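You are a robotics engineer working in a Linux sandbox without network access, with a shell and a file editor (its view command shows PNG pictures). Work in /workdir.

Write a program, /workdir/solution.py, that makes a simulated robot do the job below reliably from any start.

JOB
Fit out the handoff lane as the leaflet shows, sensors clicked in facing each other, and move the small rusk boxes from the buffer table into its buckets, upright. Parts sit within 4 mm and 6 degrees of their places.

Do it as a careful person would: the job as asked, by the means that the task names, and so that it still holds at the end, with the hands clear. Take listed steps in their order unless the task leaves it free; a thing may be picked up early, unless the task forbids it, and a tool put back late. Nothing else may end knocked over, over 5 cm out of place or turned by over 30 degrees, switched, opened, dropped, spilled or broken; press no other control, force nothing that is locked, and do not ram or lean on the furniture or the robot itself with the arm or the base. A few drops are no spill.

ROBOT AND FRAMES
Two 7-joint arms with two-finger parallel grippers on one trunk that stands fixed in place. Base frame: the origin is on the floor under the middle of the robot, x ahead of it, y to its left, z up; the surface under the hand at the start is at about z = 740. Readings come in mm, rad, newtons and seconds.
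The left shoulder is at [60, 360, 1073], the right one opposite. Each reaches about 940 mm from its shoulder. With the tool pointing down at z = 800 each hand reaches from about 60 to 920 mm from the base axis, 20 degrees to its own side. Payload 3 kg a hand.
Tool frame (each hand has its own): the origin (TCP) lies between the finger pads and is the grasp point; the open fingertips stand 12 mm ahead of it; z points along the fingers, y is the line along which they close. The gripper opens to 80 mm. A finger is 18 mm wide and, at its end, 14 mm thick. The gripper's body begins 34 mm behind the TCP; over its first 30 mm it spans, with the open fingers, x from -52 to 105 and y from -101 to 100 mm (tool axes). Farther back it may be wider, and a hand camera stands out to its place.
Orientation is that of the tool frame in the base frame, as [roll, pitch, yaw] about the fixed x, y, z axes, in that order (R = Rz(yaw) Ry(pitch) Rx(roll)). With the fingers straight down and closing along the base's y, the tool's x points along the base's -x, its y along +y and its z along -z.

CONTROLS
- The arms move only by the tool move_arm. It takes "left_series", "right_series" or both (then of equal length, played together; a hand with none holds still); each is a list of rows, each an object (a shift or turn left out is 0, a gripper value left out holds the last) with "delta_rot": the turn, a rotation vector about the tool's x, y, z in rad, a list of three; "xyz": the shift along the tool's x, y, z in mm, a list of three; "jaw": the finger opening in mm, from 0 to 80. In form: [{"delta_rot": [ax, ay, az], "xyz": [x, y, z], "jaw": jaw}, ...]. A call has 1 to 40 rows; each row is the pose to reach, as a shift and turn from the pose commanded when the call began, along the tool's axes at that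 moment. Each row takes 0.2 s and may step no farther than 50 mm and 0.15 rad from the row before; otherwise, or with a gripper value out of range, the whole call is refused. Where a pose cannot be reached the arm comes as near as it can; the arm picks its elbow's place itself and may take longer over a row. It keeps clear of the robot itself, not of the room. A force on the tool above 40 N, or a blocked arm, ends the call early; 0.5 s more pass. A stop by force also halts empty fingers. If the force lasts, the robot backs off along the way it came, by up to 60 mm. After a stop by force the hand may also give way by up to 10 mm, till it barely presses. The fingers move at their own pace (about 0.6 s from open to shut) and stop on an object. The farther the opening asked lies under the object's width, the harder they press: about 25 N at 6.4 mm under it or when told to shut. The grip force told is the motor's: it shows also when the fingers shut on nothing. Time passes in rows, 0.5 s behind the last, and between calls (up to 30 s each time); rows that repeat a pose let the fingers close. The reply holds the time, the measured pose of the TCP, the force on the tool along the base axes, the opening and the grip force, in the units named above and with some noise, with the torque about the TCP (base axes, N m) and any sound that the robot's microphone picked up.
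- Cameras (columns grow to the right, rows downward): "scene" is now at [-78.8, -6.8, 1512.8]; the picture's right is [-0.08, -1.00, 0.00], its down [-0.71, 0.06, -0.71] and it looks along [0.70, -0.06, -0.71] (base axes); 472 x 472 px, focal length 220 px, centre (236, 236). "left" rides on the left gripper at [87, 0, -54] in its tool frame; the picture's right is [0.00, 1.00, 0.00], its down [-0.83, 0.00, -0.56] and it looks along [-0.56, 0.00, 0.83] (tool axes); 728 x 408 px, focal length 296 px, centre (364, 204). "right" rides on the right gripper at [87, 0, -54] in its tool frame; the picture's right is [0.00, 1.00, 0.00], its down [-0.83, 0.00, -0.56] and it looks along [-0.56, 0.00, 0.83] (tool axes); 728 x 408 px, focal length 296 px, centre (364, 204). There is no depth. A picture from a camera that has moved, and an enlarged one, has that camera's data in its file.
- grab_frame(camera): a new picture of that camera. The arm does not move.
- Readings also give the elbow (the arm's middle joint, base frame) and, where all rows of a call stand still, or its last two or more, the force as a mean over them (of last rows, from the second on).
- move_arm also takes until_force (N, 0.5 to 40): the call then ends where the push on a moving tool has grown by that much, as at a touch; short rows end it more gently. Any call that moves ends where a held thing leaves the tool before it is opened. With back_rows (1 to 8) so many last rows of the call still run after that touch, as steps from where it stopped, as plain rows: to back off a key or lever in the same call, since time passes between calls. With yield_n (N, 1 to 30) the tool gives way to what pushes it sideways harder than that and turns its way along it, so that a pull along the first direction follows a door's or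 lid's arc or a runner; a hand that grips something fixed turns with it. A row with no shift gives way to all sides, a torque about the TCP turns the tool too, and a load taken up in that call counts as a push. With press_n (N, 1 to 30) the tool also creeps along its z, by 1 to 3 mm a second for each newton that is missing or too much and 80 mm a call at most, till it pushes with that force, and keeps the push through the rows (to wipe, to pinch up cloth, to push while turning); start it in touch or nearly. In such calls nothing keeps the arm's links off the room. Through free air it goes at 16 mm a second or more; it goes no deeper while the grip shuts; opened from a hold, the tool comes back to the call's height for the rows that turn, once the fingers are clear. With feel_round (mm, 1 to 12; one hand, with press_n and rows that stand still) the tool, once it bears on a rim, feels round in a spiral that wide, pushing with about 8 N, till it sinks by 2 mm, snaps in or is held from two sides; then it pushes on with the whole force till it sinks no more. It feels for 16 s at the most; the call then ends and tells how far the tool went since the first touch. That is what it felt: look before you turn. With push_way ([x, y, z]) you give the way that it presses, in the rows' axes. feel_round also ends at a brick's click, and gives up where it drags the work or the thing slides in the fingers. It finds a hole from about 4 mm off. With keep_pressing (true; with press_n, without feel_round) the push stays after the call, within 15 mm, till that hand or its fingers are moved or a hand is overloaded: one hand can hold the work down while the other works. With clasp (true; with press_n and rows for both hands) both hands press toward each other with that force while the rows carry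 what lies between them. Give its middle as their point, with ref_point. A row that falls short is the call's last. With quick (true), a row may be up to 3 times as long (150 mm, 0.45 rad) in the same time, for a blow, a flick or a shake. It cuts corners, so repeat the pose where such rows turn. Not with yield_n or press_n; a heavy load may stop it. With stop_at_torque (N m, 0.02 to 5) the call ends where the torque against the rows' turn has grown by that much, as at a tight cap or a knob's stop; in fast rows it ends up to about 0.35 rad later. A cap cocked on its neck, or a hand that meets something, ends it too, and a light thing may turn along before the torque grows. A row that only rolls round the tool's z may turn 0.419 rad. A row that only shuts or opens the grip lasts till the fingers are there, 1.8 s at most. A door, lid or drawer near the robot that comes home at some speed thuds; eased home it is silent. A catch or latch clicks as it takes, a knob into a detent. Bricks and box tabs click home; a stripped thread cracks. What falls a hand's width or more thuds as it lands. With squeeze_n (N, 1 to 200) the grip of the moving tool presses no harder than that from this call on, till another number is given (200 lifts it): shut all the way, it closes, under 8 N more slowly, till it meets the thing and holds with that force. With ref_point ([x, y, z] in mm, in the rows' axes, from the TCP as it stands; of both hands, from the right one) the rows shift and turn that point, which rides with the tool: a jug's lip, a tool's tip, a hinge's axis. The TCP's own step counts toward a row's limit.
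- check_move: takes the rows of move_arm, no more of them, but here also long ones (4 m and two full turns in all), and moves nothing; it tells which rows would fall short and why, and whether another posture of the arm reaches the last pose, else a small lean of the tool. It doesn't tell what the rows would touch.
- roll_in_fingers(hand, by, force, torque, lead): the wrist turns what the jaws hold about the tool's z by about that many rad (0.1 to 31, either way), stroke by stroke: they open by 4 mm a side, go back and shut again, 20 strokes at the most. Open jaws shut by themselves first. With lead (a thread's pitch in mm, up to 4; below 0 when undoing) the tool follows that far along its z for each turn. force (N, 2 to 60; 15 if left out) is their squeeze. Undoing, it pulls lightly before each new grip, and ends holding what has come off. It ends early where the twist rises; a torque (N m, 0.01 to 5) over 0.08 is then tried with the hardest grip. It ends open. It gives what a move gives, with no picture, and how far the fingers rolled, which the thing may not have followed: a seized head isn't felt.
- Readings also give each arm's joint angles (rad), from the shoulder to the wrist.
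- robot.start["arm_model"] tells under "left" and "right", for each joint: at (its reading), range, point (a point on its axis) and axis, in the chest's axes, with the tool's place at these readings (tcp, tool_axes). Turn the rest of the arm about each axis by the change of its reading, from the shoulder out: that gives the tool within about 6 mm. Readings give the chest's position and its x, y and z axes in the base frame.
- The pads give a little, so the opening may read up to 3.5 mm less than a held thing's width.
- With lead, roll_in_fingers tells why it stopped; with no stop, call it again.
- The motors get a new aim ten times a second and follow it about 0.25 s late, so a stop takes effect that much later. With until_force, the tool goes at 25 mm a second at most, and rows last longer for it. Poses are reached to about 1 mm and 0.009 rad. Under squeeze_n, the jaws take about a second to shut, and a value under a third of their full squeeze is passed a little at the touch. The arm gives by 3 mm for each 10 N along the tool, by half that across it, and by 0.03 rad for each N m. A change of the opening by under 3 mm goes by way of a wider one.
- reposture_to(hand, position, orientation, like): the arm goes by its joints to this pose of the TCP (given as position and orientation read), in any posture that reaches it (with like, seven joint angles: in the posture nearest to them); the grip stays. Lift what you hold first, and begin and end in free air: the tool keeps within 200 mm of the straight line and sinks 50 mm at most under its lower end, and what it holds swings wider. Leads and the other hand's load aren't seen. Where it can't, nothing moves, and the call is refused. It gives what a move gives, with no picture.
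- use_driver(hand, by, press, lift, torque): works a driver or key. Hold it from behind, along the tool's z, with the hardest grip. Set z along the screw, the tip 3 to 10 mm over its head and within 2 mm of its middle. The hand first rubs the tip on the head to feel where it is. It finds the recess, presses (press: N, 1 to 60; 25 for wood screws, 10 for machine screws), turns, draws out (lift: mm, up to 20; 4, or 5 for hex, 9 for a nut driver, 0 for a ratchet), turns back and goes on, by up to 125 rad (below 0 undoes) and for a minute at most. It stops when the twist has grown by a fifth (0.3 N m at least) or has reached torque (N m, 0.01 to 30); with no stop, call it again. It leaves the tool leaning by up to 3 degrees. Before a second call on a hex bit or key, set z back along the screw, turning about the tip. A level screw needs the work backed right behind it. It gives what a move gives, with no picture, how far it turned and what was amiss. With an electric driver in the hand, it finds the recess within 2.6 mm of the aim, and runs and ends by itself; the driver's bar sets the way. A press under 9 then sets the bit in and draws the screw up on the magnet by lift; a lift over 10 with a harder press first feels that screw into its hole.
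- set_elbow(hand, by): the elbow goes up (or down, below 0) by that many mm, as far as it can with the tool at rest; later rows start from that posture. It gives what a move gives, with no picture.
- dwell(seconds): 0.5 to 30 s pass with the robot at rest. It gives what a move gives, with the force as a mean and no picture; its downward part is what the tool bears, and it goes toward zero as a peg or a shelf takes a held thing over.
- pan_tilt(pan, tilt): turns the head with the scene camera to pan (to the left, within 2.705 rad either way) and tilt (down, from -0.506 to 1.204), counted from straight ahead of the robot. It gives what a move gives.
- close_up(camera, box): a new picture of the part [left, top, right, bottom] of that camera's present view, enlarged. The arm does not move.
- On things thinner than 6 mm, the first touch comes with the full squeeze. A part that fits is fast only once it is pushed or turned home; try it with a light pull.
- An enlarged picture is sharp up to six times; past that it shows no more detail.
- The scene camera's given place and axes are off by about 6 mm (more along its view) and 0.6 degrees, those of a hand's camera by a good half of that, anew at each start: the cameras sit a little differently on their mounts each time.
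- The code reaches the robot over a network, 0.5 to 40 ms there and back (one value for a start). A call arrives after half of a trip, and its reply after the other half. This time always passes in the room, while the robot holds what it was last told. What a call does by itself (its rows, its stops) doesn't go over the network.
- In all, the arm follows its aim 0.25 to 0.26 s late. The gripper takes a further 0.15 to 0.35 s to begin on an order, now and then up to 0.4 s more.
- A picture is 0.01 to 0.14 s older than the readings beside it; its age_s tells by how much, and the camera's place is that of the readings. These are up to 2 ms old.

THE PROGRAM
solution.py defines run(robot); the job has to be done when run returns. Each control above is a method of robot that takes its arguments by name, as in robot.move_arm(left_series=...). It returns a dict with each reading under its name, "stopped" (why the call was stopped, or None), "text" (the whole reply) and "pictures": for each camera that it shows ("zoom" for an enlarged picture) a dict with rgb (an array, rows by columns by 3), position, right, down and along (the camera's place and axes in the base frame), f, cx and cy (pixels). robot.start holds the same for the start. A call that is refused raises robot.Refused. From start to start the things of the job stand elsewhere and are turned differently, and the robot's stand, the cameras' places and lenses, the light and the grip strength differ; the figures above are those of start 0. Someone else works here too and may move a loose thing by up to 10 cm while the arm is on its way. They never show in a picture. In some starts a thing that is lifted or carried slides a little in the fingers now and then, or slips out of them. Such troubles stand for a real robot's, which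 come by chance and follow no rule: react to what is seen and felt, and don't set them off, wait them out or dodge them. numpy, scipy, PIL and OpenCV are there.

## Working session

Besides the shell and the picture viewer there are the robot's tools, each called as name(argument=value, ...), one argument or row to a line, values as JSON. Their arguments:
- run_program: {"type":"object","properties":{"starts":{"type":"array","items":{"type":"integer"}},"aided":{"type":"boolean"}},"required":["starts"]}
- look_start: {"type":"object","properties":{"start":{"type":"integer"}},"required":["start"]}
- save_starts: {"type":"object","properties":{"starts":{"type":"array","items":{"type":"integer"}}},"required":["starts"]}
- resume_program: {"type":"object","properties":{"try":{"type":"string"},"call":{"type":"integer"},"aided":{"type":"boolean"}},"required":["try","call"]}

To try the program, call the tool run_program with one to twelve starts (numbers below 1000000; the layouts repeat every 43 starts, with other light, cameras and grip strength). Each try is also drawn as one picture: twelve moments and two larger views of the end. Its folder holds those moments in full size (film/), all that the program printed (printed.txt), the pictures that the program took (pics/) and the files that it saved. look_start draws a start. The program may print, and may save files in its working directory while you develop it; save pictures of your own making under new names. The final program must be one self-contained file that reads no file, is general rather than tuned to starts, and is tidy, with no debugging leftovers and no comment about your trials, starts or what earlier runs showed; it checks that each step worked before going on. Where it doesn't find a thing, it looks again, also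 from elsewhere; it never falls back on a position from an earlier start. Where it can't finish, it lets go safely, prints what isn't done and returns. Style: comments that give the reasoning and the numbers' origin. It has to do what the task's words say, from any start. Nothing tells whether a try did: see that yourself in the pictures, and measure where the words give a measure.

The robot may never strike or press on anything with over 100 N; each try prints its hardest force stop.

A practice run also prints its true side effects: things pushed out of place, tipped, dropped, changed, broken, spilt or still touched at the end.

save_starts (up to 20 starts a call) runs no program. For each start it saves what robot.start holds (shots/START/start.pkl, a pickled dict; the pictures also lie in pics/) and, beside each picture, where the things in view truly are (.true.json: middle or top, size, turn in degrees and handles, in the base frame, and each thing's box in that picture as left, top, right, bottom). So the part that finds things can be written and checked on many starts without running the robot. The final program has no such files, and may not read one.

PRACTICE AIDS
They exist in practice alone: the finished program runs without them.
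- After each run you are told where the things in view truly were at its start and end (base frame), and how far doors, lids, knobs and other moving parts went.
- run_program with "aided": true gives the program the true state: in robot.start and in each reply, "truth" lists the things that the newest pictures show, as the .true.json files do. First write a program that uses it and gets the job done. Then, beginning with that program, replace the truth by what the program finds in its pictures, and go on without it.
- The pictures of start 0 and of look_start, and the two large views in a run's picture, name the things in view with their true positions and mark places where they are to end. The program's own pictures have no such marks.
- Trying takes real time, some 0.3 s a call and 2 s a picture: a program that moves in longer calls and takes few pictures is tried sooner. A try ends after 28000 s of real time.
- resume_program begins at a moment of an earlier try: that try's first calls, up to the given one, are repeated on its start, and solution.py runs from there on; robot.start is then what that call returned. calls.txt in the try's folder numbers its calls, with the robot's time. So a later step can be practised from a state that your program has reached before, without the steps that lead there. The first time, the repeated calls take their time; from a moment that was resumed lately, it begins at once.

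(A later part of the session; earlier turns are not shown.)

View /tmp/m1.png

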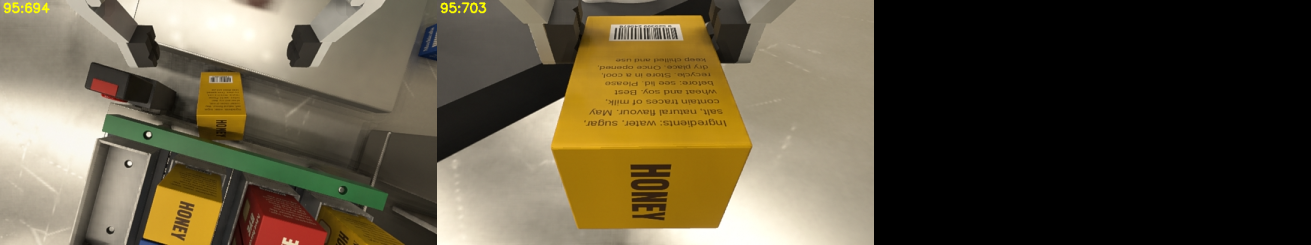

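```bash
cd /workdir && wc -l src/*.py && cat src/a_geometry.py src/b_models.py
```

```text
  153 src/a_geometry.py
  248 src/b_models.py
  364 src/c_vision.py
  213 src/d_arm.py
  152 src/e_cell.py
  261 src/f_survey.py
  203 src/g_plan.py
  175 src/h_handle.py
   92 src/i_job.py
 1861 total
"""Fits out the handoff lane as its leaflet shows and fills the buckets with rusk boxes.

The program finds the lane, calibrates both hand cameras on it, reads the leaflet and
maps the loose parts. Then it fills the places one by one in the leaflet's order: it plans
a grip that is free at both ends, looks at the part just before taking it, measures it
in the fingers, sets it down under a force guard and checks it in a picture.

Lengths are in mm and angles in rad. Poses are 4 x 4 matrices (or stacks of them) in the
lane frame: its origin is on the floor under the middle of the belt's studs, x points to
the machine, y to the left and z up.
"""
import itertools
from collections import Counter, namedtuple

import cv2
import numpy as np
from numpy.linalg import inv, norm
from scipy.spatial.transform import Rotation

# --------------------------------------------------------------------------- geometry

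X, Y, Z = np.eye(3)
CORNERS = np.array(list(itertools.product((-1.0, 1.0), repeat=3)))


def pose(position=(0, 0, 0), turn=(0, 0, 0)):
    """The pose with this position and rotation vector; either may be a stack."""
    position, turn = np.broadcast_arrays(np.array(position, float), np.array(turn, float))
    poses = np.zeros(position.shape[:-1] + (4, 4))
    matrices = Rotation.from_rotvec(turn.reshape(-1, 3).copy()).as_matrix()
    poses[..., :3, :3] = matrices.reshape(position.shape + (3,))
    poses[..., :3, 3] = position
    poses[..., 3, 3] = 1
    return poses


def raised(frame, by):
    return pose(np.multiply.outer(by, Z)) @ frame


def turn_of(poses):
    """The rotation vector of a pose, or those of a stack."""
    return Rotation.from_matrix(poses[..., :3, :3].copy()).as_rotvec()


def apply(frames, points):
    """Points given in a frame, or in each of a stack, as seen from outside it."""
    origins = frames[..., None, :3, 3] if frames.ndim > 2 else frames[:3, 3]
    return np.asarray(points, float) @ frames[..., :3, :3].swapaxes(-1, -2) + origins


def unit(vectors):
    return vectors / np.maximum(norm(vectors, axis=-1, keepdims=True), 1e-9)


def dot(a, b):
    return np.sum(a * b, axis=-1)


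def wrapped(angle, middle=0.0):
    return (angle - middle + np.pi) % (2 * np.pi) - np.pi + middle


def ramp(value, zero, one):
    """Rises from 0 at `zero` to 1 at `one`; these may come in either order."""
    return np.clip((value - zero) / (one - zero), 0, 1)


def around(x, y, reach):
    """A square area, as (x from, to, y from, to)."""
    return x - reach, x + reach, y - reach, y + reach


def within(point, area):
    return area[0] < point[0] < area[1] and area[2] < point[1] < area[3]


class Solids:
    """A set of cuboids, given by their poses and half sizes."""

    def __init__(self, poses, halves):
        self.poses = np.reshape(poses, (-1, 4, 4))
        self.halves = np.reshape(halves, (-1, 3))

    @classmethod
    def spanning(cls, *spans):
        """Cuboids along the axes, each as (x from, to, y from, to, z from, to)."""
        spans = np.array(spans, float).reshape(-1, 3, 2)
        return cls(pose(spans.mean(2)), np.ptp(spans, axis=2) / 2)

    def __add__(self, other):
        return Solids(np.vstack([self.poses, other.poses]), np.vstack([self.halves, other.halves]))

    def moved(self, frames):
        """A copy of the set at each of these poses."""
        frames = np.reshape(frames, (-1, 1, 4, 4))
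        return Solids(frames @ self.poses, np.tile(self.halves, (len(frames), 1)))

    def corners(self):
        return apply(self.poses, CORNERS * self.halves[:, None])

    def bounds(self):
        reach = dot(abs(self.poses[:, :3, :3]), self.halves[:, None])
        return self.poses[:, :3, 3] - reach, self.poses[:, :3, 3] + reach

    def ending(self, low, high):
        """Those cuboids whose tops lie between these heights."""
        tops = self.bounds()[1][:, 2]
        chosen = (tops > low) & (tops < high)
        return Solids(self.poses[chosen], self.halves[chosen])

    def gaps(self, other, far):
        """Each cuboid's distance from the other set, up to `far`; overlaps count below 0.

        It is the widest gap along the 15 separating axes, so it never overstates.
        """
        (low, high), (other_low, other_high) = self.bounds(), other.bounds()
        near = np.ones((len(low), len(other_low)), bool)
        for k in range(3):
            near &= low[:, k, None] < other_high[:, k] + far
            near &= high[:, k, None] > other_low[:, k] - far
        i, j = np.nonzero(near)
        back = self.poses[i, :3, :3].swapaxes(1, 2)
        theirs = (back @ other.poses[j, :3, :3]).swapaxes(1, 2)
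        offset = back @ (other.poses[j, :3, 3] - self.poses[i, :3, 3])[..., None]
        ours = np.broadcast_to(np.eye(3), theirs.shape)
        crossed = np.cross(ours[:, :, None], theirs[:, None]).reshape(-1, 9, 3)
        crossed[dot(crossed, crossed) < 1e-6] = X
        axes = np.concatenate([ours, theirs, unit(crossed)], axis=1)
        apart = (abs(axes @ offset) - abs(axes) @ self.halves[i, :, None]
                 - abs(axes @ theirs.swapaxes(1, 2)) @ other.halves[j, :, None])
        gaps = np.full(len(low), float(far))
        np.minimum.at(gaps, i, apart.max(axis=(1, 2)))
        return gaps

    def gaps_at(self, frames, other, far=25):
        """The whole set's distance from the other one at each of these poses."""
        gaps = self.moved(frames).gaps(other, far)
        return gaps.reshape(np.shape(frames)[:-2] + (len(self.poses),)).min(-1)

    def hide(self, eye, points, grow=0.0):
        """Which points the cuboids, grown by so much all round, hide from the eye."""
        axes = self.poses[:, :3, :3]
        start = (eye - self.poses[:, None, :3, 3]) @ axes
        rays = (points - eye) @ axes + 1e-9
        halves = self.halves[:, None] + grow
        first, second = (-halves - start) / rays, (halves - start) / rays
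        enter, leave = np.minimum(first, second).max(2), np.maximum(first, second).min(2)
        return ((enter < leave) & (enter < 1) & (leave > 0)).any(0)


NOTHING = Solids(np.zeros((0, 4, 4)), np.zeros((0, 3)))
POINT = Solids(pose(), (0, 0, 0))


# ------------------------------------------------------------- the cell and its parts
# The sizes were measured in calibrated hand-camera pictures. The lane, the machine, the
# sensor holder and the buffer table are built onto one bench; the leaflet stands loose.

BENCH, BELT = 740.0, 780.0            # heights; the buffer table is level with the belt
ROWS = (117.0, 39.0, -39.0, -117.0)   # x of the pairs of studs, from the machine end on
RAIL_Y, RAIL_Z = 87.0, 814.0          # the rails lie on the shoulders of four posts
SOCKET_X, SOCKET_Y, SOCKET_Z = -117.0, 122.0, 820.0
TENON = 13.0                          # by so much a sensor's foot goes into its socket
BENCH_AREA = (-445, 400, -695, 695)
BUFFER_AREA = (-162, 162, 188, 450)
LANE_AREA = (-160, 160, -100, 100)
HOLDER_AREA, HOLDER_FLOOR = (145, 185, -460, -360), 745.0   # a sensor may stand in one of its slots
BUCKET_FLOOR, WALL = 11.0, 3.5        # the thickness of a bucket's floor and walls
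BOX_PITCH = 41.0                      # from box to box in a bucket

STUDS = [(x, y) for x in ROWS for y in (40, -40)]
POSTS = [(x, y) for x in (90, -90) for y in (RAIL_Y, -RAIL_Y)]
SOCKETS = [(SOCKET_X, y) for y in (SOCKET_Y, -SOCKET_Y)]


def column(x, y, half_x, half_y, bottom, top):
    return x - half_x, x + half_x, y - half_y, y + half_y, bottom, top


MACHINE = Solids.spanning((161, 500, -153, 153, BENCH, 1016), (185, 500, -125, 125, 1016, 1150))
FIXTURES = MACHINE + Solids.spanning(
    (*BENCH_AREA, 600, BENCH), (*LANE_AREA, BENCH, BELT), (*BUFFER_AREA, BENCH, BELT),
    # the sensor holder, in three blocks with its two slots between them
    *(column(165, y, 20, half, BENCH, 757) for y, half in ((-367, 7), (-410, 24), (-453, 7))),
    *(column(*at, 3.5, 3.5, BELT, 788) for at in STUDS),
    *(column(*at, 7, 7, BELT, RAIL_Z) for at in POSTS),
    *(column(*at, 3, 3, RAIL_Z, 832) for at in POSTS),
    *(column(*at, 17, 14, BENCH, SOCKET_Z - TENON) for at in SOCKETS),
    *(column(x, y + wall, 17, 4.3, BENCH, SOCKET_Z) for x, y in SOCKETS for wall in (9.7, -9.7)))

# The hand behind the fingers, in the tool frame.
PALM = Solids.spanning(
    (-19, 19, -102, 102, -64, -34), (-32, 32, -104, 104, -110, -64),   # gripper body
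    (-52, -29, -16, 16, -79, -43),                                     # its plug
    (-46, 46, -46, 46, -300, -107), (-30, 30, -90, 0, -150, -110),     # wrist
    (19, 85, -8, 8, -100, -68),                                        # camera stalk
) + Solids.spanning((-13, 13, -13, 13, -13, 13)).moved(pose((93, 0, -65.5), Y * -0.6))
CAMERA = pose((86.7, 0, -53.7), Y * -0.5971) @ pose(turn=Z * np.pi / 2)  # as designed
PAD_HALF, PAD_TIP, PAD_HEEL = 9.0, 12.0, -5.0
OPEN = 80.0     # the widest opening
OPENING = 6.0   # the least by which the fingers open wider than a part, to pass it


def fingers(jaw):
    """Both fingers at this opening: 14 mm thick at the tip, slanting out to 26 mm."""
    tiers = ((PAD_HALF, 16.5, 4, PAD_TIP), (10, 21, -8, 4), (10.5, 26, -34, -8))
    return Solids.spanning(*(
        column(0, side * (jaw + thick) / 2, half, thick / 2, back, front)
        for half, thick, back, front in tiers for side in (1, -1)))


def hand(jaw):
    return PALM + fingers(jaw)


def line(start, end, spacing=5.0):
    """Samples of a straight edge, as pairs of point and direction; corners are left out."""
    start, along = np.array(start, float), np.subtract(end, start)
    count = int(np.clip(norm(along) / spacing, 3, 30))
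    points = start + along * (np.arange(count)[:, None] + 0.7) / (count + 0.4)
    return np.stack([points, np.tile(unit(along), (count, 1))], axis=1)


def ring(x, y, z, radius, count=12):
    """Samples of a level circle."""
    turns = pose(turn=np.outer(np.arange(count) * 2 * np.pi / count, Z))
    return np.stack([turns[:, :3, 0] * radius + (x, y, z), turns[:, :3, 1]], axis=1)


def outline(span, spacing=5.0):
    """Samples of the edges of a cuboid, or of a rectangle where the span is flat."""
    corners = sorted(set(itertools.product(*np.reshape(span, (3, 2)))))
    return np.vstack([line(a, b, spacing) for a, b in itertools.combinations(corners, 2)
                      if np.count_nonzero(np.subtract(a, b)) == 1])


def surface(span, count=4):
    """A grid of points on each face of a cuboid, or on a rectangle where the span is flat."""
    span = np.reshape(span, (3, 2)).astype(float)
    inner = [np.linspace(low, high, 2 * count + 1)[1::2] for low, high in span]
    points = [point for k in range(3) if np.all(np.delete(np.ptp(span, axis=1), k) > 0)
              for point in itertools.product(*inner[:k], span[k], *inner[k + 1:])]
    return np.unique(points, axis=0)


# The lane's edges: the sockets' rims and mouths are sharp; the belt's sides and slat joints
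# are only good to half a millimetre.
SOCKET_EDGES = np.vstack([outline(column(*at, *halves, SOCKET_Z, SOCKET_Z), 2)
                          for at in SOCKETS for halves in ((17, 14), (8.5, 5.4))])
LANE_EDGES = np.vstack([SOCKET_EDGES] + [line((-150, y, BELT), (150, y, BELT)) for y in (69, -69)]
                       + [line((x, -65, BELT), (x, 65, BELT), 14) for x in range(-130, 131, 26)])

# The leaflet leans back by 30 degrees. Its frame lies on the bench under the middle of its
# last panel, FROM ABOVE, which shows the finished lane at a scale of 0.316.
SHEET = pose(turn=Y * np.radians(30))   # the print is this frame's plane x = 0
SHEET_EDGES = np.vstack(
    [outline((0, 0, -59.7, 361.3, 5, 306))]
    + [line((0, y, 14), (0, y, 275)) for y in np.linspace(-49.7, 352.3, 5)]
    + [line((0, -49.7, z), (0, 352.3, z)) for z in (14, 144.5, 275)])
STAND = Solids.spanning((0, 60, -65, 365, 0, 312)).moved(SHEET)


def on_plan(xs, ys):
    """Where the leaflet's plan shows these points of the lane, in the leaflet's frame."""
    return apply(SHEET, [(0, 0.316 * y, 71 + 0.316 * x) for x in xs for y in ys])


class Kind:
    """A kind of part. Its frame has the origin under its middle as it stands upright.

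    core: the span of its main cuboid; spans: its whole shape, if that is more
    faces: (axis, span, cost) for each slab that the pads can take between them
    patches: (colour, span) of what is painted or printed on it
    marks: points of which one must show when it is held, to fix its place in the hand
    alike: the axes about which half a turn leaves it looking the same
    rounding: the radius of its core's edges
    """

    def __init__(self, name, colour, core, faces, spans=None, edges=(), patches=(), marks=None,
                 alike=(Z,), rounding=0.0):
        self.name, self.colour = name, colour
        self.core = Solids.spanning(core)
        self.middle = self.core.poses[0, :3, 3]
        self.solids = Solids.spanning(*(spans or [core]))
        own = outline(core, 3 if rounding > 1 else 5)
        self.edges = np.vstack([own, *edges])
        self.radii = rounding * (np.arange(len(self.edges)) < len(own))
        self.patches = [(colour, core), *patches]
        self.paint = {shade: [surface(span, 6) for other, span in self.patches if other == shade]
                      for shade, _ in self.patches}
        self.marks = np.array(marks or [self.middle], float)
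        # Half turns about its middle: those that change nothing, and those that only its
        # details tell apart.
        self.twins, self.flips = (
            pose(self.middle, np.pi * np.array([0 * X, *axes])) @ pose(-self.middle)
            for axes in (alike, (X, Y, Z)[:4 // (len(alike) + 1) - 1]))
        self.grips, self.widths, self.costs = map(
            np.concatenate, zip(*(self.grips_on(*face) for face in faces)))
        # How it rests on each of its sides, with its middle over the origin; upright first.
        sides = pose(turn=np.pi / 2 * np.array([0 * X, X, -X, Y, -Y, 2 * X])) @ pose(-self.middle)
        self.rests = [raised(side, -self.solids.moved(side).corners()[..., 2].min())
                      for side in sides]

    def edges_from(self, eye, among):
        """Where the chosen edges show from this point. A rounded edge shows where the line of
        sight grazes it, less the bit that is lost in shade, or else along its middle."""
        points, along, radii = self.edges[among, 0], self.edges[among, 1], self.radii[among, None]
        outward = np.sign(points - self.middle) * (1 - abs(along))
        across = unit(np.cross(along, points - eye))
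        side = dot(across, outward)[:, None]
        bulge = np.where(abs(side) >= 1, 0.87 * np.sign(side) * across, unit(outward))
        return np.stack([points + radii * (bulge - outward), along], axis=1)

    def shifted_grips(self, back=0.0, skew=0.0):
        """Its grips drawn back along the fingers and turned about them, and their widths."""
        widths = (self.widths + 2 * PAD_HALF * abs(np.sin(skew))) / np.cos(skew)
        return self.grips @ pose(-back * Z, skew * Z), widths

    def grips_on(self, axis, span, cost):
        """Tool poses that hold this slab, with its width and what speaks against each.

        They come from a grid of points on its face, closer together near the borders, and of
        directions in its plane.
        """
        span = np.reshape(span, (3, 2)).astype(float)
        middle, halves = span.mean(1), np.ptp(span, axis=1) / 2
        inward = np.array([-3, 0, 3, 6, 10, 14, 19, 40, 60, 80, 95, 110])
        ticks = [half - inward[inward < half - 2] for half in halves]
        ticks = [np.unique(np.r_[0, tick, -tick]) for tick in ticks]
        ticks[axis] = [0]
        points = middle + np.array(list(itertools.product(*ticks)))
        level = pose(turn=np.multiply([(Z, -Z), (0 * Z, 2 * Z), (X, -X)][axis], np.pi / 2))
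        leans = pose(turn=np.outer(np.radians(np.arange(0, 360, 7.5)), Y))
        tools = (pose(points)[:, None, None] @ level[:, None] @ leans).reshape(-1, 4, 4)

        pads = apply(tools, surface((-PAD_HALF, PAD_HALF, 0, 0, PAD_HEEL, PAD_TIP), 5))
        depth = np.delete(halves - abs(pads - middle), axis, axis=2).min(2)
        cover = (depth > 0).mean(1)
        cameras = tools @ CAMERA
        in_camera = apply(inv(cameras), self.marks)
        facing = (cameras[:, None, 2, 3] - self.marks[:, 2]) * (self.marks - self.middle)[:, 2] >= 0
        # The picture reaches 1.23 and 0.69 focal lengths from its centre; a tenth is margin.
        framed = (abs(in_camera[..., :2]) < in_camera[..., 2:] * (1.1, 0.6)).all(2)
        # Nearer to the part than some 25 mm the camera shows nothing sharp.
        in_sight = (facing & framed).any(1) & (POINT.gaps_at(cameras, self.solids, 30) > 27)
        usable = (cover > 0.45) & in_sight
        usable[usable] = hand(2 * halves[axis] + OPENING).gaps_at(tools[usable], self.solids, 3) > 2
        # A pad well inside the face forgives a slide; a grip over the middle does not sag.
        lever = norm((tools[:, :3, 3] - self.middle)[:, :2], axis=1)
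        costs = cost + 2 * (1 - cover) + 1.5 * ramp(depth.mean(1), 14, 0) + lever / 40
        return tools[usable], np.full(usable.sum(), 2 * halves[axis]), costs[usable]


def box_kind(colour):
    """Bold print tells which way is up: the name on the lid (the bottom is blank), the name
    high on the front and back, and the barcode low on the sides."""
    core = (-24, 24, -20, 20, 0, 75)
    prints = [(-8, 8, -14, 14, 75, 75), *((x, x, -14, 14, 53, 60) for x in core[:2]),
              *((-20, 20, y, y, 11, 21) for y in core[2:4])]
    return Kind(colour + " box", colour, core, [(0, core, 0), (1, core, 0), (2, core, 3)],
                patches=[("print", span) for span in prints], rounding=0.6)


def bucket_kind():
    """Its walls are chamfered over their top 3 mm; two holes take the studs."""
    core = (-28.5, 28.5, -65, 65, 0, 33)
    sides = [column(x, 0, WALL / 2, 65, BUCKET_FLOOR, 33) for x in (26.75, -26.75)]
    ends = [column(0, y, 28.5, WALL / 2, BUCKET_FLOOR, 33) for y in (63.25, -63.25)]
    faces = [(0, core, 0), *((0, side, 0) for side in sides), *((1, end, 0) for end in ends),
             *((2, column(x, 0, 8, 65, 0, 33), 2) for x in (24, -24))]   # from bottom to rim
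    edges = [outline(column(0, 0, 25, 61.5, z, z)) for z in (30, BUCKET_FLOOR)]
    edges += [ring(0, y, z, 4.25) for y in (40, -40) for z in (0, BUCKET_FLOOR)]
    return Kind("bucket", "grey", core, faces, [core[:5] + (BUCKET_FLOOR,)] + sides + ends, edges)


def rail_kind():
    core = (-130, 130, -8, 8, 0, 20)
    holes = [(x, 0, z) for x in (90, -90) for z in (0, 20)]   # they go right through
    return Kind("rail", "green", core, [(1, core, 0), (2, core, 0)],
                edges=[ring(*hole, 3.5, 20) for hole in holes],
                marks=holes + [(130, 0, 10), (-130, 0, 10)], alike=(X, Y, Z))


def sensor_kind(name, colour, core, front, patches, edges):
    """A sensor looks along its x; `front` is its lens or plate, and it stands on a tenon."""
    tenon = (-5, 5, -8, 8, 0, TENON)
    thickened = (core[0], front[1], *core[2:])
    faces = [(1, core, 0), (0, thickened, 1.5), (2, (-8, 8, -10, 10, 0, core[5]), 3)]
    return Kind(name, colour, core, faces, [core, front, tenon],
                [outline(tenon[:4] + (0.5, TENON), 2), *edges], patches, alike=(), rounding=1.8)


BOXES = {colour: box_kind(colour) for colour in ("red", "yellow", "blue")}
BUCKET, RAIL = bucket_kind(), rail_kind()
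LAMP, PLATE = (1, 9, -9, 9, 57.8, 57.8), (7.9, 7.9, -15, 15, 24, 60)
EYE = sensor_kind("eye", "black", (-10, 10, -15, 15, TENON, 57), (10, 11.5, -9, 9, 33, 52),
                  [("red", LAMP), ("red", (11.5, 11.5, -6, 6, 36, 48))],
                  [outline(LAMP, 2), ring(0, 42.4, 11.5, 9.3, 20)[..., [2, 0, 1]]])
REFLECTOR = sensor_kind("reflector", "orange", (-7, 7, -18, 18, TENON, 63), (7,) + PLATE[1:],
                        [("grey", PLATE)], [outline(PLATE, 2)])
```

```bash
cd /workdir && cat src/c_vision.py src/d_arm.py
```

```text
# ----------------------------------------------------------------------------- vision

# Hue (middle and half width, degrees) and least saturation of the printed colours, wide
# enough for the cameras' colour casts and for faces in shade.
HUES = {"red": (2, 14, 0.5), "orange": (22, 11, 0.55), "yellow": (42, 12, 0.6),
        "green": (135, 25, 0.35), "blue": (221, 14, 0.45)}


class View:
    """A picture, its camera's pose, and the fingers that cover a part of it."""

    def __init__(self, picture, camera, cover=NOTHING):
        self.rgb = np.asarray(picture["rgb"], np.float32)
        self.focal = picture["f"]
        self.centre = np.array([picture["cx"], picture["cy"]]) - 0.5   # as a pixel's index
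        self.size = np.array(self.rgb.shape[1::-1])
        self.camera, self.cover = camera, cover
        self.layers = {}

    @property
    def eye(self):
        return self.camera[:3, 3]

    def pixels(self, points, frame=None):
        """Where points fall in the picture; those behind the camera fall far outside it."""
        local = apply(inv(self.camera) if frame is None else frame, points)
        depth = local[..., 2:]
        return np.where(depth > 10, local[..., :2] / np.maximum(depth, 10) * self.focal
                        + self.centre, -1e4)

    def inside(self, pixels, margin=3):
        return ((pixels > margin) & (pixels < self.size - 1 - margin)).all(-1)

    def shows(self, points, others=NOTHING):
        """Which points are in the picture and hidden neither by the fingers nor by `others`."""
        return (self.inside(self.pixels(points)) & ~self.cover.hide(self.eye, points, 1.0)
                & ~others.hide(self.eye, points, -0.4))

    def tones(self, blur):
        """The picture blurred by about so many pixels, and lifted so that the grain in dark
        places does not pass for contrast."""
        blur = 0.6 * 1.5 ** round(np.log(max(blur / 0.6, 1)) / np.log(1.5))
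        if blur not in self.layers:
            self.layers[blur] = cv2.GaussianBlur(self.rgb, (0, 0), blur) + 25
        return self.layers[blur]

    def colour(self, name):
        """How much each pixel has this colour, from 0 to 1."""
        if name not in self.layers:
            smooth = cv2.GaussianBlur(self.rgb, (0, 0), 0.8) + 2
            hue, saturation, value = cv2.split(cv2.cvtColor(smooth, cv2.COLOR_RGB2HSV))
            if name in HUES:
                middle, width, least = HUES[name]
                off = abs((hue - middle + 180) % 360 - 180)
                share = ramp(off, width + 3, width - 3) * ramp(saturation, least - 0.1, least)
            elif name == "belt":   # bluer than the steel that fills most of the picture
                blueness = np.log(smooth[..., 2] / smooth[..., 0])
                share = (ramp(blueness - np.median(blueness), 0.08, 0.2)
                         * ramp(saturation, 0.55, 0.45))
            elif name == "black":
                share = ramp(value, 75, 50)
            else:
                share = ramp(saturation, 0.45, 0.3) * ramp(value, 35, 55)
            self.layers[name] = share.astype(np.float32)
        return self.layers[name]

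    def paint(self, colour, points):
        """How far a patch through these points has this colour, or "print", and its area in the
        picture, less the blurred border."""
        pixels = self.pixels(points).astype(np.float32)
        if len(pixels) < 9:
            return 0.0, 0.0
        narrow, wide = sorted(cv2.minAreaRect(pixels)[1])
        if colour == "print":   # bold print makes the tones vary by 0.25 to 0.7, plain card by 0.03
            share = 3 * norm(np.log(sample(self.tones(0.6), pixels[None])[0]).std(0))
        else:
            share = sample(self.colour(colour), pixels[None]).mean()
        return share, wide * max(narrow - 2, 0)

    def clear(self):
        """1 where the picture shows the room, 0 where it shows the fingers."""
        if "clear" not in self.layers:
            mask = np.ones(self.rgb.shape[:2], np.float32)
            for corners in self.pixels(self.cover.corners()):
                cv2.fillConvexPoly(mask, cv2.convexHull(corners.astype(np.int32)), 0)
            self.layers["clear"] = cv2.erode(mask, np.ones((9, 9)), borderValue=0)
        return self.layers["clear"]

    def edginess(self, points, directions):
        """How well edges through these points and along these directions show, up to 1."""
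        if "edges" not in self.layers:
            self.layers["edges"] = edge_field(self.tones(0.6), 1.3) * self.clear()[..., None]
        pixels = self.pixels(points)
        u, v = np.moveaxis(unit(self.pixels(points + directions) - pixels), -1, 0)
        field = sample(self.layers["edges"], pixels)
        return np.maximum(field[..., 0] * (v * v - u * u) - field[..., 1] * 2 * u * v, 0)

    def segments(self, channel):
        """The straight edges in one colour channel, as the lines of sight to their two ends."""
        grey = np.log(self.tones(0.6)[..., channel])
        grey = cv2.normalize(grey, None, 0, 255, cv2.NORM_MINMAX, cv2.CV_8U)
        ends = cv2.createLineSegmentDetector().detect(grey)[0].reshape(-1, 2, 2)
        long = norm(ends[:, 0] - ends[:, 1], axis=1) > 10
        ends = ends[long & sample(self.clear(), ends).any(1)]
        rays = np.dstack([(ends - self.centre) / self.focal, np.ones(ends.shape[:2])])
        return rays @ self.camera[:3, :3].T


def sample(layer, pixels, how=cv2.INTER_LINEAR):
    """A layer's values at a 2-D array of pixels; OpenCV takes under 32767 rows at a time."""
    return np.concatenate([
        cv2.remap(layer, rows.astype(np.float32), None, how, borderMode=cv2.BORDER_REPLICATE)
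        for rows in np.array_split(pixels, len(pixels) // 32000 + 1)])


def edge_field(tones, blur):
    """The edges in a picture as vectors of twice their normal's angle, so that texture averages
    to nothing. All that are clearly steeper than the grain (0.015 a pixel) have length 1."""
    gx, gy = (cv2.Sobel(np.log(tones + 1), -1, *order, scale=1 / 8) for order in ((1, 0), (0, 1)))
    along, skew, power = (cv2.GaussianBlur(layer.mean(2), (0, 0), blur)
                          for layer in (gx * gx - gy * gy, 2 * gx * gy, gx * gx + gy * gy))
    return np.dstack([along, skew]) / (power[..., None] + 0.015 ** 2)


def rectangles(views, area, height, size, colour, cell=2.0, count=12):
    """Likely places of a level rectangle at this height, best first, as (score, pose).

    Every view is laid onto that plane, where only edges that really lie in it coincide.
    """
    margin = max(size) / 2 + 4 * cell
    xs, ys = (np.arange(area[k] - margin, area[k + 1] + margin, cell / 2) for k in (0, 2))
    plane = np.dstack([*np.meshgrid(xs, ys), np.full((len(ys), len(xs)), height)])
    total = np.zeros(plane.shape[:2] + (4,), np.float32)
    for view in views:
        pixels = view.pixels(plane)
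        layers = np.dstack([edge_field(sample(view.tones(0.6), pixels), 1.2),
                            sample(view.colour(colour), pixels), np.ones(plane.shape[:2])])
        total += layers * sample(view.clear(), pixels)[..., None]
    maps = (total[..., :3] / np.maximum(total[..., 3:], 1))[::2, ::2]

    long, short = (max(2, round(side / cell)) for side in size)
    half = int(norm(maps.shape[:2]) / 2)
    middle = (np.array(maps.shape[1::-1]) - 1) / 2
    found = []
    for angle in np.linspace(0, np.pi, int(np.clip(1.5 * max(long, short), 24, 90)), False):
        turn = pose(turn=Z * angle)[:2, :2]
        warp = np.c_[turn, middle - turn @ (half, half)]
        turned = cv2.warpAffine(maps, warp, (2 * half, 2 * half),
                                flags=cv2.INTER_LINEAR | cv2.WARP_INVERSE_MAP)
        across = turned[..., :2] @ np.float32([np.cos(2 * angle), np.sin(2 * angle)])
        ends, flanks = cv2.blur(across, (1, short | 1)), cv2.blur(-across, (long | 1, 1))
        sides = [np.roll(layer, way * round(side / cell / 2), axis) for way in (1, -1)
                 for layer, side, axis in ((ends, size[0], 1), (flanks, size[1], 0))]
        filled = cv2.blur(turned[..., 2], (long | 1, short | 1))
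        score = (sum(sides) + np.minimum.reduce(sides)) / 5 * np.minimum(filled / 0.6, 1)
        for row, col in np.argwhere((score > 0.2) & (score == cv2.dilate(score, np.ones((7, 7))))):
            x, y = warp @ (col, row, 1) * cell + (xs[0], ys[0])
            if within((x, y), area):
                found.append((float(score[row, col]), x, y, angle))
    best = []
    for score, x, y, angle in sorted(found, reverse=True):
        if len(best) < count and all(norm(at[:2, 3] - (x, y)) > min(size) / 2 for _, at in best):
            best.append((score, pose((x, y, height), Z * angle)))
    return best


def strange_edges(views, known, count=400):
    """Straight edges over the bench that belong to nothing known, as pairs of ends, best first.

    Any two segments in two views span an edge; the other views tell which of these are real.
    Every colour here stands out against steel in the red or the blue channel.
    """
    edges = []
    for channel in (0, 2):
        seen = [(view.eye, view.segments(channel)) for view in views]
        for (eye, rays), (other_eye, other_rays) in itertools.permutations(seen, 2):
            normals, other_normals = (unit(np.cross(r[:, 0], r[:, 1])) for r in (rays, other_rays))
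            i, j = np.nonzero(abs(normals @ other_normals.T) < 0.99)   # flatter cuts are unsure
            planes = other_normals[j, None]
            depths = dot(other_eye - eye, planes) / dot(rays[i], planes)
            ends = eye + rays[i] * depths[..., None]
            # Seen from the other camera, the edge's middle must lie between that segment's ends.
            sides = np.cross(other_rays[j], (ends.mean(1) - other_eye)[:, None])
            edges.append(ends[(dot(sides[:, 0], sides[:, 1]) < 0)
                              & ((ends[..., 2] > BENCH + 3) & (ends[..., 2] < BELT + 170)).all(1)])
    edges = np.vstack(edges)
    along = edges[:, 1] - edges[:, 0]
    points = edges[:, :1] + np.linspace(0.1, 0.9, 8)[:, None] * along[:, None]
    support = np.mean([view.edginess(points, unit(along)[:, None]) for view in views], axis=(0, 2))
    order = np.argsort(-support * np.minimum(norm(along, axis=1), 50) ** 0.25)[:10 * count]
    gaps = POINT.gaps_at(pose(points[order, ::3]), known, 5)
    return edges[order[(gaps.min(1) > -3) & (gaps.max(1) > 4)][:count]]


def tumbled(kind, views, edges, known, count=6):
    """Likely poses of a part that lies any way up, best first; they tell only how its core lies.

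    Each edge is tried as each edge of the core, from either end and rolled in steps of 15
    degrees. The best of those poses are then shaken into better ones.
    """
    halves = kind.core.halves[0]
    outlines = outline(np.c_[-halves, halves].ravel(), max(halves) / 4)
    outward = np.sign(outlines[:, 0]) * (1 - abs(outlines[:, 1]))

    def scores(poses):
        points = apply(poses, outlines[:, 0])
        along = outlines[:, 1] @ poses[:, :3, :3].swapaxes(1, 2)
        inside = apply(poses, CORNERS * halves * 0.6)
        edginess = paint = 0.0
        for view in views:
            eyes = (view.eye - poses[:, None, :3, 3]) @ poses[:, :3, :3]
            facing = ((eyes - outlines[:, 0]) * outward > 0).any(2)
            edginess += (view.edginess(points, along) * facing).sum(1) / (facing.sum(1) + 1)
            paint += sample(view.colour(kind.colour), view.pixels(inside)).mean(1)
        return edginess * paint

    def best(poses, count):
        rated = np.concatenate([scores(poses[k:k + 4000]) for k in range(0, len(poses), 4000)])
        poses = poses[np.argsort(-rated)[:20 * count]]
        return poses[Solids(pose(), halves - 3).gaps_at(poses, known, 1) > -1][:count]

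    edges = np.vstack([edges, edges[:, ::-1]])
    along = edges[:, 1] - edges[:, 0]
    frames = pose(edges[:, 0], np.outer(np.arctan2(along[:, 1], along[:, 0]), Z)) @ pose(
        turn=np.outer(-np.arcsin(unit(along)[:, 2]), Y))
    rolls = pose(turn=np.outer(np.radians(np.arange(0, 360, 15)), X))
    poses = []
    for order in itertools.permutations(range(3)):
        lay = pose(halves[list(order)])
        lay[:3, :3] = np.eye(3)[list(order)]
        lay[:3, :3] *= np.linalg.det(lay)
        share = norm(along, axis=1) / (2 * halves[order[0]])   # an edge often shows only in part
        poses.append((frames[(share > 0.2) & (share < 1.1), None] @ rolls @ lay).reshape(-1, 4, 4))
    poses = best(np.vstack(poses), 200) if sum(map(len, poses)) else []
    random, found = np.random.default_rng(0), []
    levers = norm(halves - np.diag(halves), axis=1)   # of the corners, about each axis
    while len(poses) and len(found) < count:
        near = norm(poses[:, :3, 3] - poses[0, :3, 3], axis=1) < 0.25 * max(halves)
        group, poses = poses[near][:10], poses[~near]
        for shift in (3, 2, 1.5, 1):
            shakes = pose(random.normal(0, shift, (60, 3)),
                          random.normal(0, shift, (60, 3)) / levers)
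            group = best(np.vstack([group, (group[:, None] @ shakes).reshape(-1, 4, 4)]), 10)
        found.append(group[0] @ pose(-kind.middle))
    return found


def crossings(view, pixels, normals, reach, keep=5):
    """The strongest edges that cross each normal within `reach` pixels of its point: their
    offsets along it and their weights, from 0 to 1."""
    step = max(0.5, reach / 30)
    offsets = step * np.arange(-int(reach / step) - 5, int(reach / step) + 6)
    lines = pixels[:, None] + offsets[:, None] * normals[:, None]
    sideways = normals[:, None, ::-1] * (1, -1) * max(1.2, step)
    profile = sum(sample(view.tones(step), lines + k * sideways, cv2.INTER_CUBIC)
                  for k in (-1, 0, 1))
    slope = norm(profile[:, 2:] - profile[:, :-2], axis=2)
    before, here, after = slope[:, :-2], slope[:, 1:-1], slope[:, 2:]
    contrast = norm((profile[:, 3:-1] - profile[:, 1:-3]) / profile[:, 2:-2], axis=2)
    weights = contrast ** 2 / (contrast ** 2 + 0.05 ** 2) * ((here >= before) & (here > after))
    curvature = np.minimum(before - 2 * here + after, -1e-6)
    summits = offsets[2:-2] + step * (before - after) / (2 * curvature)
    best = np.argsort(-weights, axis=1)[:, :keep]
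    return np.take_along_axis(summits, best, 1), np.take_along_axis(weights, best, 1)


def align(views, edges, frames, guess, spread):
    """Finds the unknowns that lay a model's edges onto those in the pictures.

    edges: for each view, the samples that it shows
    frames(unknowns): for each view, the model's pose in the camera's frame
    spread: how far each unknown may be from the guess (one standard deviation)
    Returns the unknowns and, for each sample, how well it is borne out (0 to 1).

    Each sample has several candidate edges, so the search is by sampling (cross-entropy),
    which is not caught by print or by the second edge of a thin wall; least squares on the
    edges that it settled on gives the last tenths of a millimetre.
< truncated lines 280-296 >
...ews, edges, frames(guess))])
    reaches = np.split(2.5 * norm(slopes, axis=1) + 3 * finest, np.cumsum([len(e) for e in edges]))
    marks, weights = map(np.vstack, zip(*(
        crossings(view, at, normal, np.percentile(reach, 80))
        for view, at, normal, reach in zip(views, pixels, normals, reaches))))

    random = np.random.default_rng(0)
    mean, scatter = np.zeros(len(spread)), np.eye(len(spread))
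    some = random.permutation(len(slopes))[:400]
    for _ in range(12):
        wobble = np.sqrt(dot(slopes @ scatter, slopes))
        if np.all(wobble < finest):
            break
        tries = random.multivariate_normal(mean, scatter, 400)
        misses = (((tries @ slopes[some].T)[..., None] - marks[some])
                  / np.hypot(finest, wobble / 3)[some, None]).astype(np.float32)
        scores = (weights[some] / (1 + misses * misses)).max(2).mean(1) - 0.002 * dot(tries, tries)
        best = tries[np.argsort(-scores)[:20]]
        mean, scatter = best.mean(0), 0.25 * scatter + np.cov(best.T)
    for widen in (2, 2, 1.5, 1.5, 1, 1, 1):
        fits = agreement(slopes @ mean, finest * widen)
        chosen = np.take_along_axis(marks, fits.argmax(1)[:, None], 1)[:, 0]
        # Neighbouring samples share their errors, so some ten of them count as one.
        trust = slopes.T * fits.max(1) ** 2 / finest ** 2 / 10
        mean = np.linalg.solve(trust @ slopes + np.eye(len(mean)), trust @ chosen)
    return guess + mean * spread, agreement(slopes @ mean, finest * 1.5).max(1)


# evidence: how well the pose is borne out, from 0 to 1. weight: how much it explains, which
# tells the better one of two readings of the same thing.
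Fit = namedtuple("Fit", "pose evidence weight")
PAINTED = 0.6   # the share of its colour that a patch shows at least; the rest is print and marks


def fit(kind, guess, views, spread, others, pivot=None, scale=1.0):
    """Fits a part to these views.

    `spread` holds the three shifts and three turns by which the guess may be off, along
    and about the axes of `pivot` (if left out: the lane's axes at the part's middle).
    `scale` tells how far the part is squeezed along each of its axes.
    """
    pivot = pose(apply(guess, kind.middle)) if pivot is None else pivot

    def placed(change):
        return pivot @ pose(change[:3], change[3:]) @ inv(pivot) @ guess

    def shown(view, points):
        at = placed(change)
        return view.shows(apply(at, points), others + kind.solids.moved(at))

    change = np.zeros(6)
    for narrowing in (1, 0.25):
        sights = [(view, kind.edges_from(apply(inv(placed(change)), view.eye),
                                         shown(view, kind.edges[:, 0]))) for view in views]
        sights = [(view, edges * scale) for view, edges in sights if len(edges) > 12]
        if not sights:
            return Fit(guess, 0.0, 0.0)
        views, edges = zip(*sights)
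        change, agreement = align(
            views, edges, lambda change: [inv(view.camera) @ placed(change) for view in views],
            change, narrowing * np.array(spread, float))
    paints = []
    for colour, patches in kind.paint.items():
        seen = [view.paint(colour, apply(placed(change), points[shown(view, points)]))
                for view in views for points in patches]
        shares, areas = zip(*seen, (PAINTED, 30))   # a patch that hardly shows has no say
        paints.append(np.average(shares, weights=areas) / PAINTED)
    weight = np.sum(agreement - 0.3) * np.prod(paints)   # chance alone bears an edge out to 0.3
    return Fit(placed(change), agreement.mean() * min(1, *paints), weight)


# ------------------------------------------------------------------------------- arms

DOWN = pose(turn=Y * np.pi)   # fingers down, closing along y, the camera on the near side
# Link lengths, from robot.start["arm_model"]: shoulder to elbow, elbow to wrist, the wrist's
# offset from the tool's axis and its distance behind the TCP; and the angle by which the
# forearm's axis points below the line from elbow to wrist.
UPPER_ARM, FOREARM, WRIST_OFFSET, WRIST_BACK, FOREARM_KINK = 326.6, 392.8, 88.0, 207.0, 0.212
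ROW_SHIFT, ROW_TURN = 45.0, 0.135   # a tenth under what one row may step
LINK = Solids(pose(), (55, 55, 55))   # holds a piece of the forearm
SHUT = 1.5   # empty fingers read 0.3 at most, the thinnest wall 3
AIM_SHIFT, AIM_TURN = 1.0, np.radians(0.5)   # the steps in which the arm aims, along the base axes


class Trouble(Exception):
    """A step did not work; the text says how."""


def aimed(position, heading=0.0, pitch=0.0):
    """A tool pose with this heading; a pitch above 0 swings the fingers back from it."""
    return pose(position, np.multiply.outer(heading, Z)) @ DOWN @ pose(
        turn=np.multiply.outer(pitch, Y))


def lean_of(tools):
    """The angle between the fingers and straight down."""
    return np.arccos(np.clip(-tools[..., 2, 2], -1, 1))


class Arm:
    """One arm with its hand camera. `readings` is the latest reply, shared by both arms."""

    def __init__(self, robot, side, readings):
        self.robot, self.side, self.readings = robot, side, readings
        model = robot.start["arm_model"][side]
        self.shoulder = np.add(robot.start["chest position"], model["point"][0])
        low, high = model["range"][6]
        self.mid_roll = (low + high) / 2 * (1 if side == "left" else -1)   # mirrored joints
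        self.max_roll = (high - low) / 2
        # The idle hand waits high up beside its shoulder, and the other arm keeps out of there.
        self.waiting = aimed(self.shoulder + (370, 130 * np.sign(self.shoulder[1]), -10))
        self.others_room = Solids(pose(self.waiting[:3, 3] * (1, -1, 1) + 150 * Z), (130, 150, 200))
        self.lane = pose()      # the lane's frame in this arm's readings
        self.mount = CAMERA     # the camera in the tool frame
        self.load = None        # the part that it holds
        self.held_at = 0.0      # the opening at which it gripped that part

    @property
    def tool(self):
        turn = Rotation.from_euler("xyz", self.readings[self.side + "_orientation"])
        return inv(self.lane) @ pose(self.readings[self.side + "_position"], turn.as_rotvec())

    @property
    def jaw(self):
        return self.readings[self.side + "_grip_width"]

    @property
    def force(self):
        return np.array(self.readings[self.side + "_contact_force"]) @ self.lane[:3, :3]

    @property
    def twist(self):
        """The upper arm's turn about its own axis; it is 0 while the elbow is upright."""
        return abs(self.readings[self.side + "_joint angles"][2])

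    def body(self, jaw=0.0):
        """The hand, at least so wide open, and its load, in the tool frame."""
        load = self.load.kind.solids.moved(self.load.in_hand) if self.load else NOTHING
        return hand(max(jaw, self.jaw)) + load

    def posture(self, tools):
        """Spare reach, wrist bend, wrist roll and points on the forearm (in the base frame) at
        these poses, with the elbow upright.

        The wrist lies off the tool's axis on the forearm's side, and the forearm's direction
        follows from the wrist's place; a few rounds settle the two.
        """
        tools = self.lane @ tools
        along = tools[..., :3, 2]
        flange = tools[..., :3, 3] - WRIST_BACK * along - self.shoulder
        outward = forearm = unit(flange * (1, 1, 0))
        for _ in range(5):
            offset = unit(forearm - dot(forearm, along)[..., None] * along)
            wrist = flange - WRIST_OFFSET * offset
            span = norm(wrist, axis=-1)
            cosine = (span ** 2 + FOREARM ** 2 - UPPER_ARM ** 2) / (2 * span * FOREARM)
            dip = np.arccos(np.clip(cosine, -1, 1)) + FOREARM_KINK - np.arcsin(wrist[..., 2] / span)
            forearm = unit(wrist * (1, 1, 0)) * np.cos(dip)[..., None] - Z * np.sin(dip)[..., None]
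        bend = np.arccos(dot(forearm, along)) * (dot(offset, outward) > 0.2)
        ahead = -tools[..., :3, 0]
        roll = np.arctan2(dot(np.cross(ahead, offset), along), dot(offset, ahead))
        spare = np.minimum(UPPER_ARM + FOREARM - span, span - 230)   # 230: the elbow's stop
        links = self.shoulder + wrist - np.multiply.outer((0, 100, 200), forearm)
        return spare, bend, wrapped(roll, self.mid_roll), links

    def strain(self, tools, ease=1.0):
        """A cost for each pose: infinite near the end of reach, a straight wrist or the
        wrist's stops, and growing toward them; infinite too where the forearm would come near
        the machine or the other hand. A smaller `ease` narrows those margins."""
        spare, bend, roll, links = self.posture(tools)
        room = LINK.gaps_at(pose(links), MACHINE.moved(self.lane) + self.others_room).min(0)
        slack = self.max_roll - abs(roll - self.mid_roll)
        cost = ramp(spare, 30, 0) + ramp(bend, 0.7, 0.3) + ramp(slack, 0.6, 0.2) + abs(roll) / 20
        margin = np.minimum.reduce([spare / 6, bend / 0.35, slack / 0.25, room / 15])
        return np.where(margin > ease, cost, np.inf)

    def coordinates(self, tool):
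        """Position, heading and lean, with the heading counted the way the wrist can turn."""
        turn = tool @ inv(DOWN)
        heading = np.arctan2(turn[1, 0] - turn[0, 1], turn[0, 0] + turn[1, 1])
        lean = turn_of(pose(turn=-Z * heading) @ turn)
        outward = tool[:3, 3] - apply(inv(self.lane), self.shoulder)
        expected = np.arctan2(outward[1], outward[0]) + self.posture(tool)[2]
        return np.r_[tool[:3, 3], wrapped(heading, expected), lean[:2]]

    def path(self, start, end, step=ROW_SHIFT):
        """Rows from one pose to another, with a soft start and stop.

        Heading and lean change apart, so a part that is upright at both ends stays so.
        """
        start, end = self.coordinates(start), self.coordinates(end)
        way = end - start
        count = int(np.ceil(max(norm(way[:3]) / step, (abs(way[3]) + norm(way[4:])) / ROW_TURN)))
        steps = np.r_[0.3, 0.7, np.ones(count - 2), 0.7, 0.3] if count > 1 else np.ones(2)
        rows = start + np.outer(np.cumsum(steps) / steps.sum(), way)
        leans = np.c_[rows[:, 4:], np.zeros(len(rows))]
        return pose(rows[:, :3], np.outer(rows[:, 3], Z)) @ pose(turn=leans) @ DOWN

    def raise_elbow(self):
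        self.readings.update(self.robot.set_elbow(hand=self.side, by=150))

    def unwind(self):
        """Goes by the joints to the same tool pose in a posture like that at the start."""
        where = {key: self.readings[self.side + "_" + key] for key in ("position", "orientation")}
        like = self.robot.start[self.side + "_joint angles"]
        self.readings.update(self.robot.reposture_to(hand=self.side, like=like, **where))

    def play(self, tools, jaw=None, **options):
        """Moves through these poses; tells whether it got to the last one without a stop.

        The rows count from the measured pose, so each call takes out the last one's error.
        """
        for first in range(0, len(tools), 40):
            start, stretch = self.tool, np.array(tools[first:first + 40])
            rows = [{"xyz": step[:3, 3].tolist(), "delta_rot": turn_of(step).tolist()}
                    for step in inv(start) @ stretch]
            if jaw is not None:
                rows[0]["jaw"] = float(np.clip(jaw, 0, OPEN))
            self.readings.update(self.robot.move_arm(**{self.side + "_series": rows}, **options))
            if self.load and self.jaw < max(SHUT, self.held_at / 2):
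                # The fingers take a while to shut, so it fell some way back along the path.
                part, back = self.load, (start - self.tool)[:3, 3]
                part.pose = pose(unit(back) * min(norm(back) / 2, 100)) @ self.tool @ part.in_hand
                self.load, part.in_hand, part.lost = None, None, True
                raise Trouble("the %s has slipped out" % part.kind.name)
            if self.readings["stopped"] or norm((self.tool - stretch[-1])[:3, 3]) > 10:
                return False
        return True

    def move(self, tool, jaw=None, settle=0):
        """Moves to a pose, and rests there for `settle` rows: the wrist creeps for a moment."""
        if not self.play([*self.path(self.tool, tool), *[tool] * settle], jaw):
            raise Trouble("the %s arm fell short (%s)" % (self.side, self.readings["stopped"]))

    def grip(self, jaw, **options):
        """Opens or shuts the fingers on the spot; such a row lasts till they are there."""
        self.play([self.tool], jaw, **options)

    def shift(self, legs, step, force):
        """Goes straight by a vector, or by several in turn, in rows of `step`, until a push of
        `force` at most."""
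        legs = np.atleast_2d(legs)
        counts = np.ceil(norm(legs, axis=1) / step).astype(int)
        rows = np.repeat(legs / np.maximum(counts, 1)[:, None], counts, axis=0)
        return self.play(pose(rows.cumsum(0)) @ self.tool, until_force=force)

    def press(self, force, **options):
        """Presses straight down with this force."""
        tool = self.tool
        self.play([tool] * 6, press_n=force, push_way=(-tool[2, :3]).tolist(), **options)

    def trim(self, tool, point):
        """Corrects the pose by whole steps of the aim, so that this point of the tool frame
        comes as near as it can to where `tool` puts it. Finer corrections only dither."""
        def whole(error, step):
            return np.fix(error / step + 0.4 * np.sign(error)) * step

        for _ in range(3):
            now, wanted = self.lane @ self.tool, self.lane @ tool
            turn = whole(turn_of(wanted @ inv(now)), AIM_TURN)
            turned = pose(now[:3, 3], turn) @ pose(-now[:3, 3]) @ now
            shift = whole(apply(wanted, point) - apply(turned, point), AIM_SHIFT)
            if not turn.any() and not shift[:2].any():
                break
            self.play([inv(self.lane) @ pose(shift) @ turned] * 3)

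    def view(self, points=None):
        """A picture from the hand camera, enlarged about these points if any are given."""
        tool = self.tool
        camera = tool @ self.mount
        if points is None:
            picture = self.robot.grab_frame(camera=self.side)["pictures"][self.side]
        else:
            lens = View(self.robot.start["pictures"][self.side], camera)
            pixels = np.clip(lens.pixels(points), 0, lens.size)
            # With a margin of 15 pixels; less than a fifth of the picture would gain nothing.
            share = ((np.ptp(pixels, axis=0) + 30) / lens.size).max()
            half = lens.size / 2 * np.clip(share, 0.2, 1)
            middle = np.clip((pixels.min(0) + pixels.max(0)) / 2, half, lens.size - half)
            box = np.round(np.r_[middle - half, middle + half]).astype(int).tolist()
            picture = self.robot.close_up(camera=self.side, box=box)["pictures"]["zoom"]
        return View(picture, camera, fingers(self.jaw).moved(tool))
```

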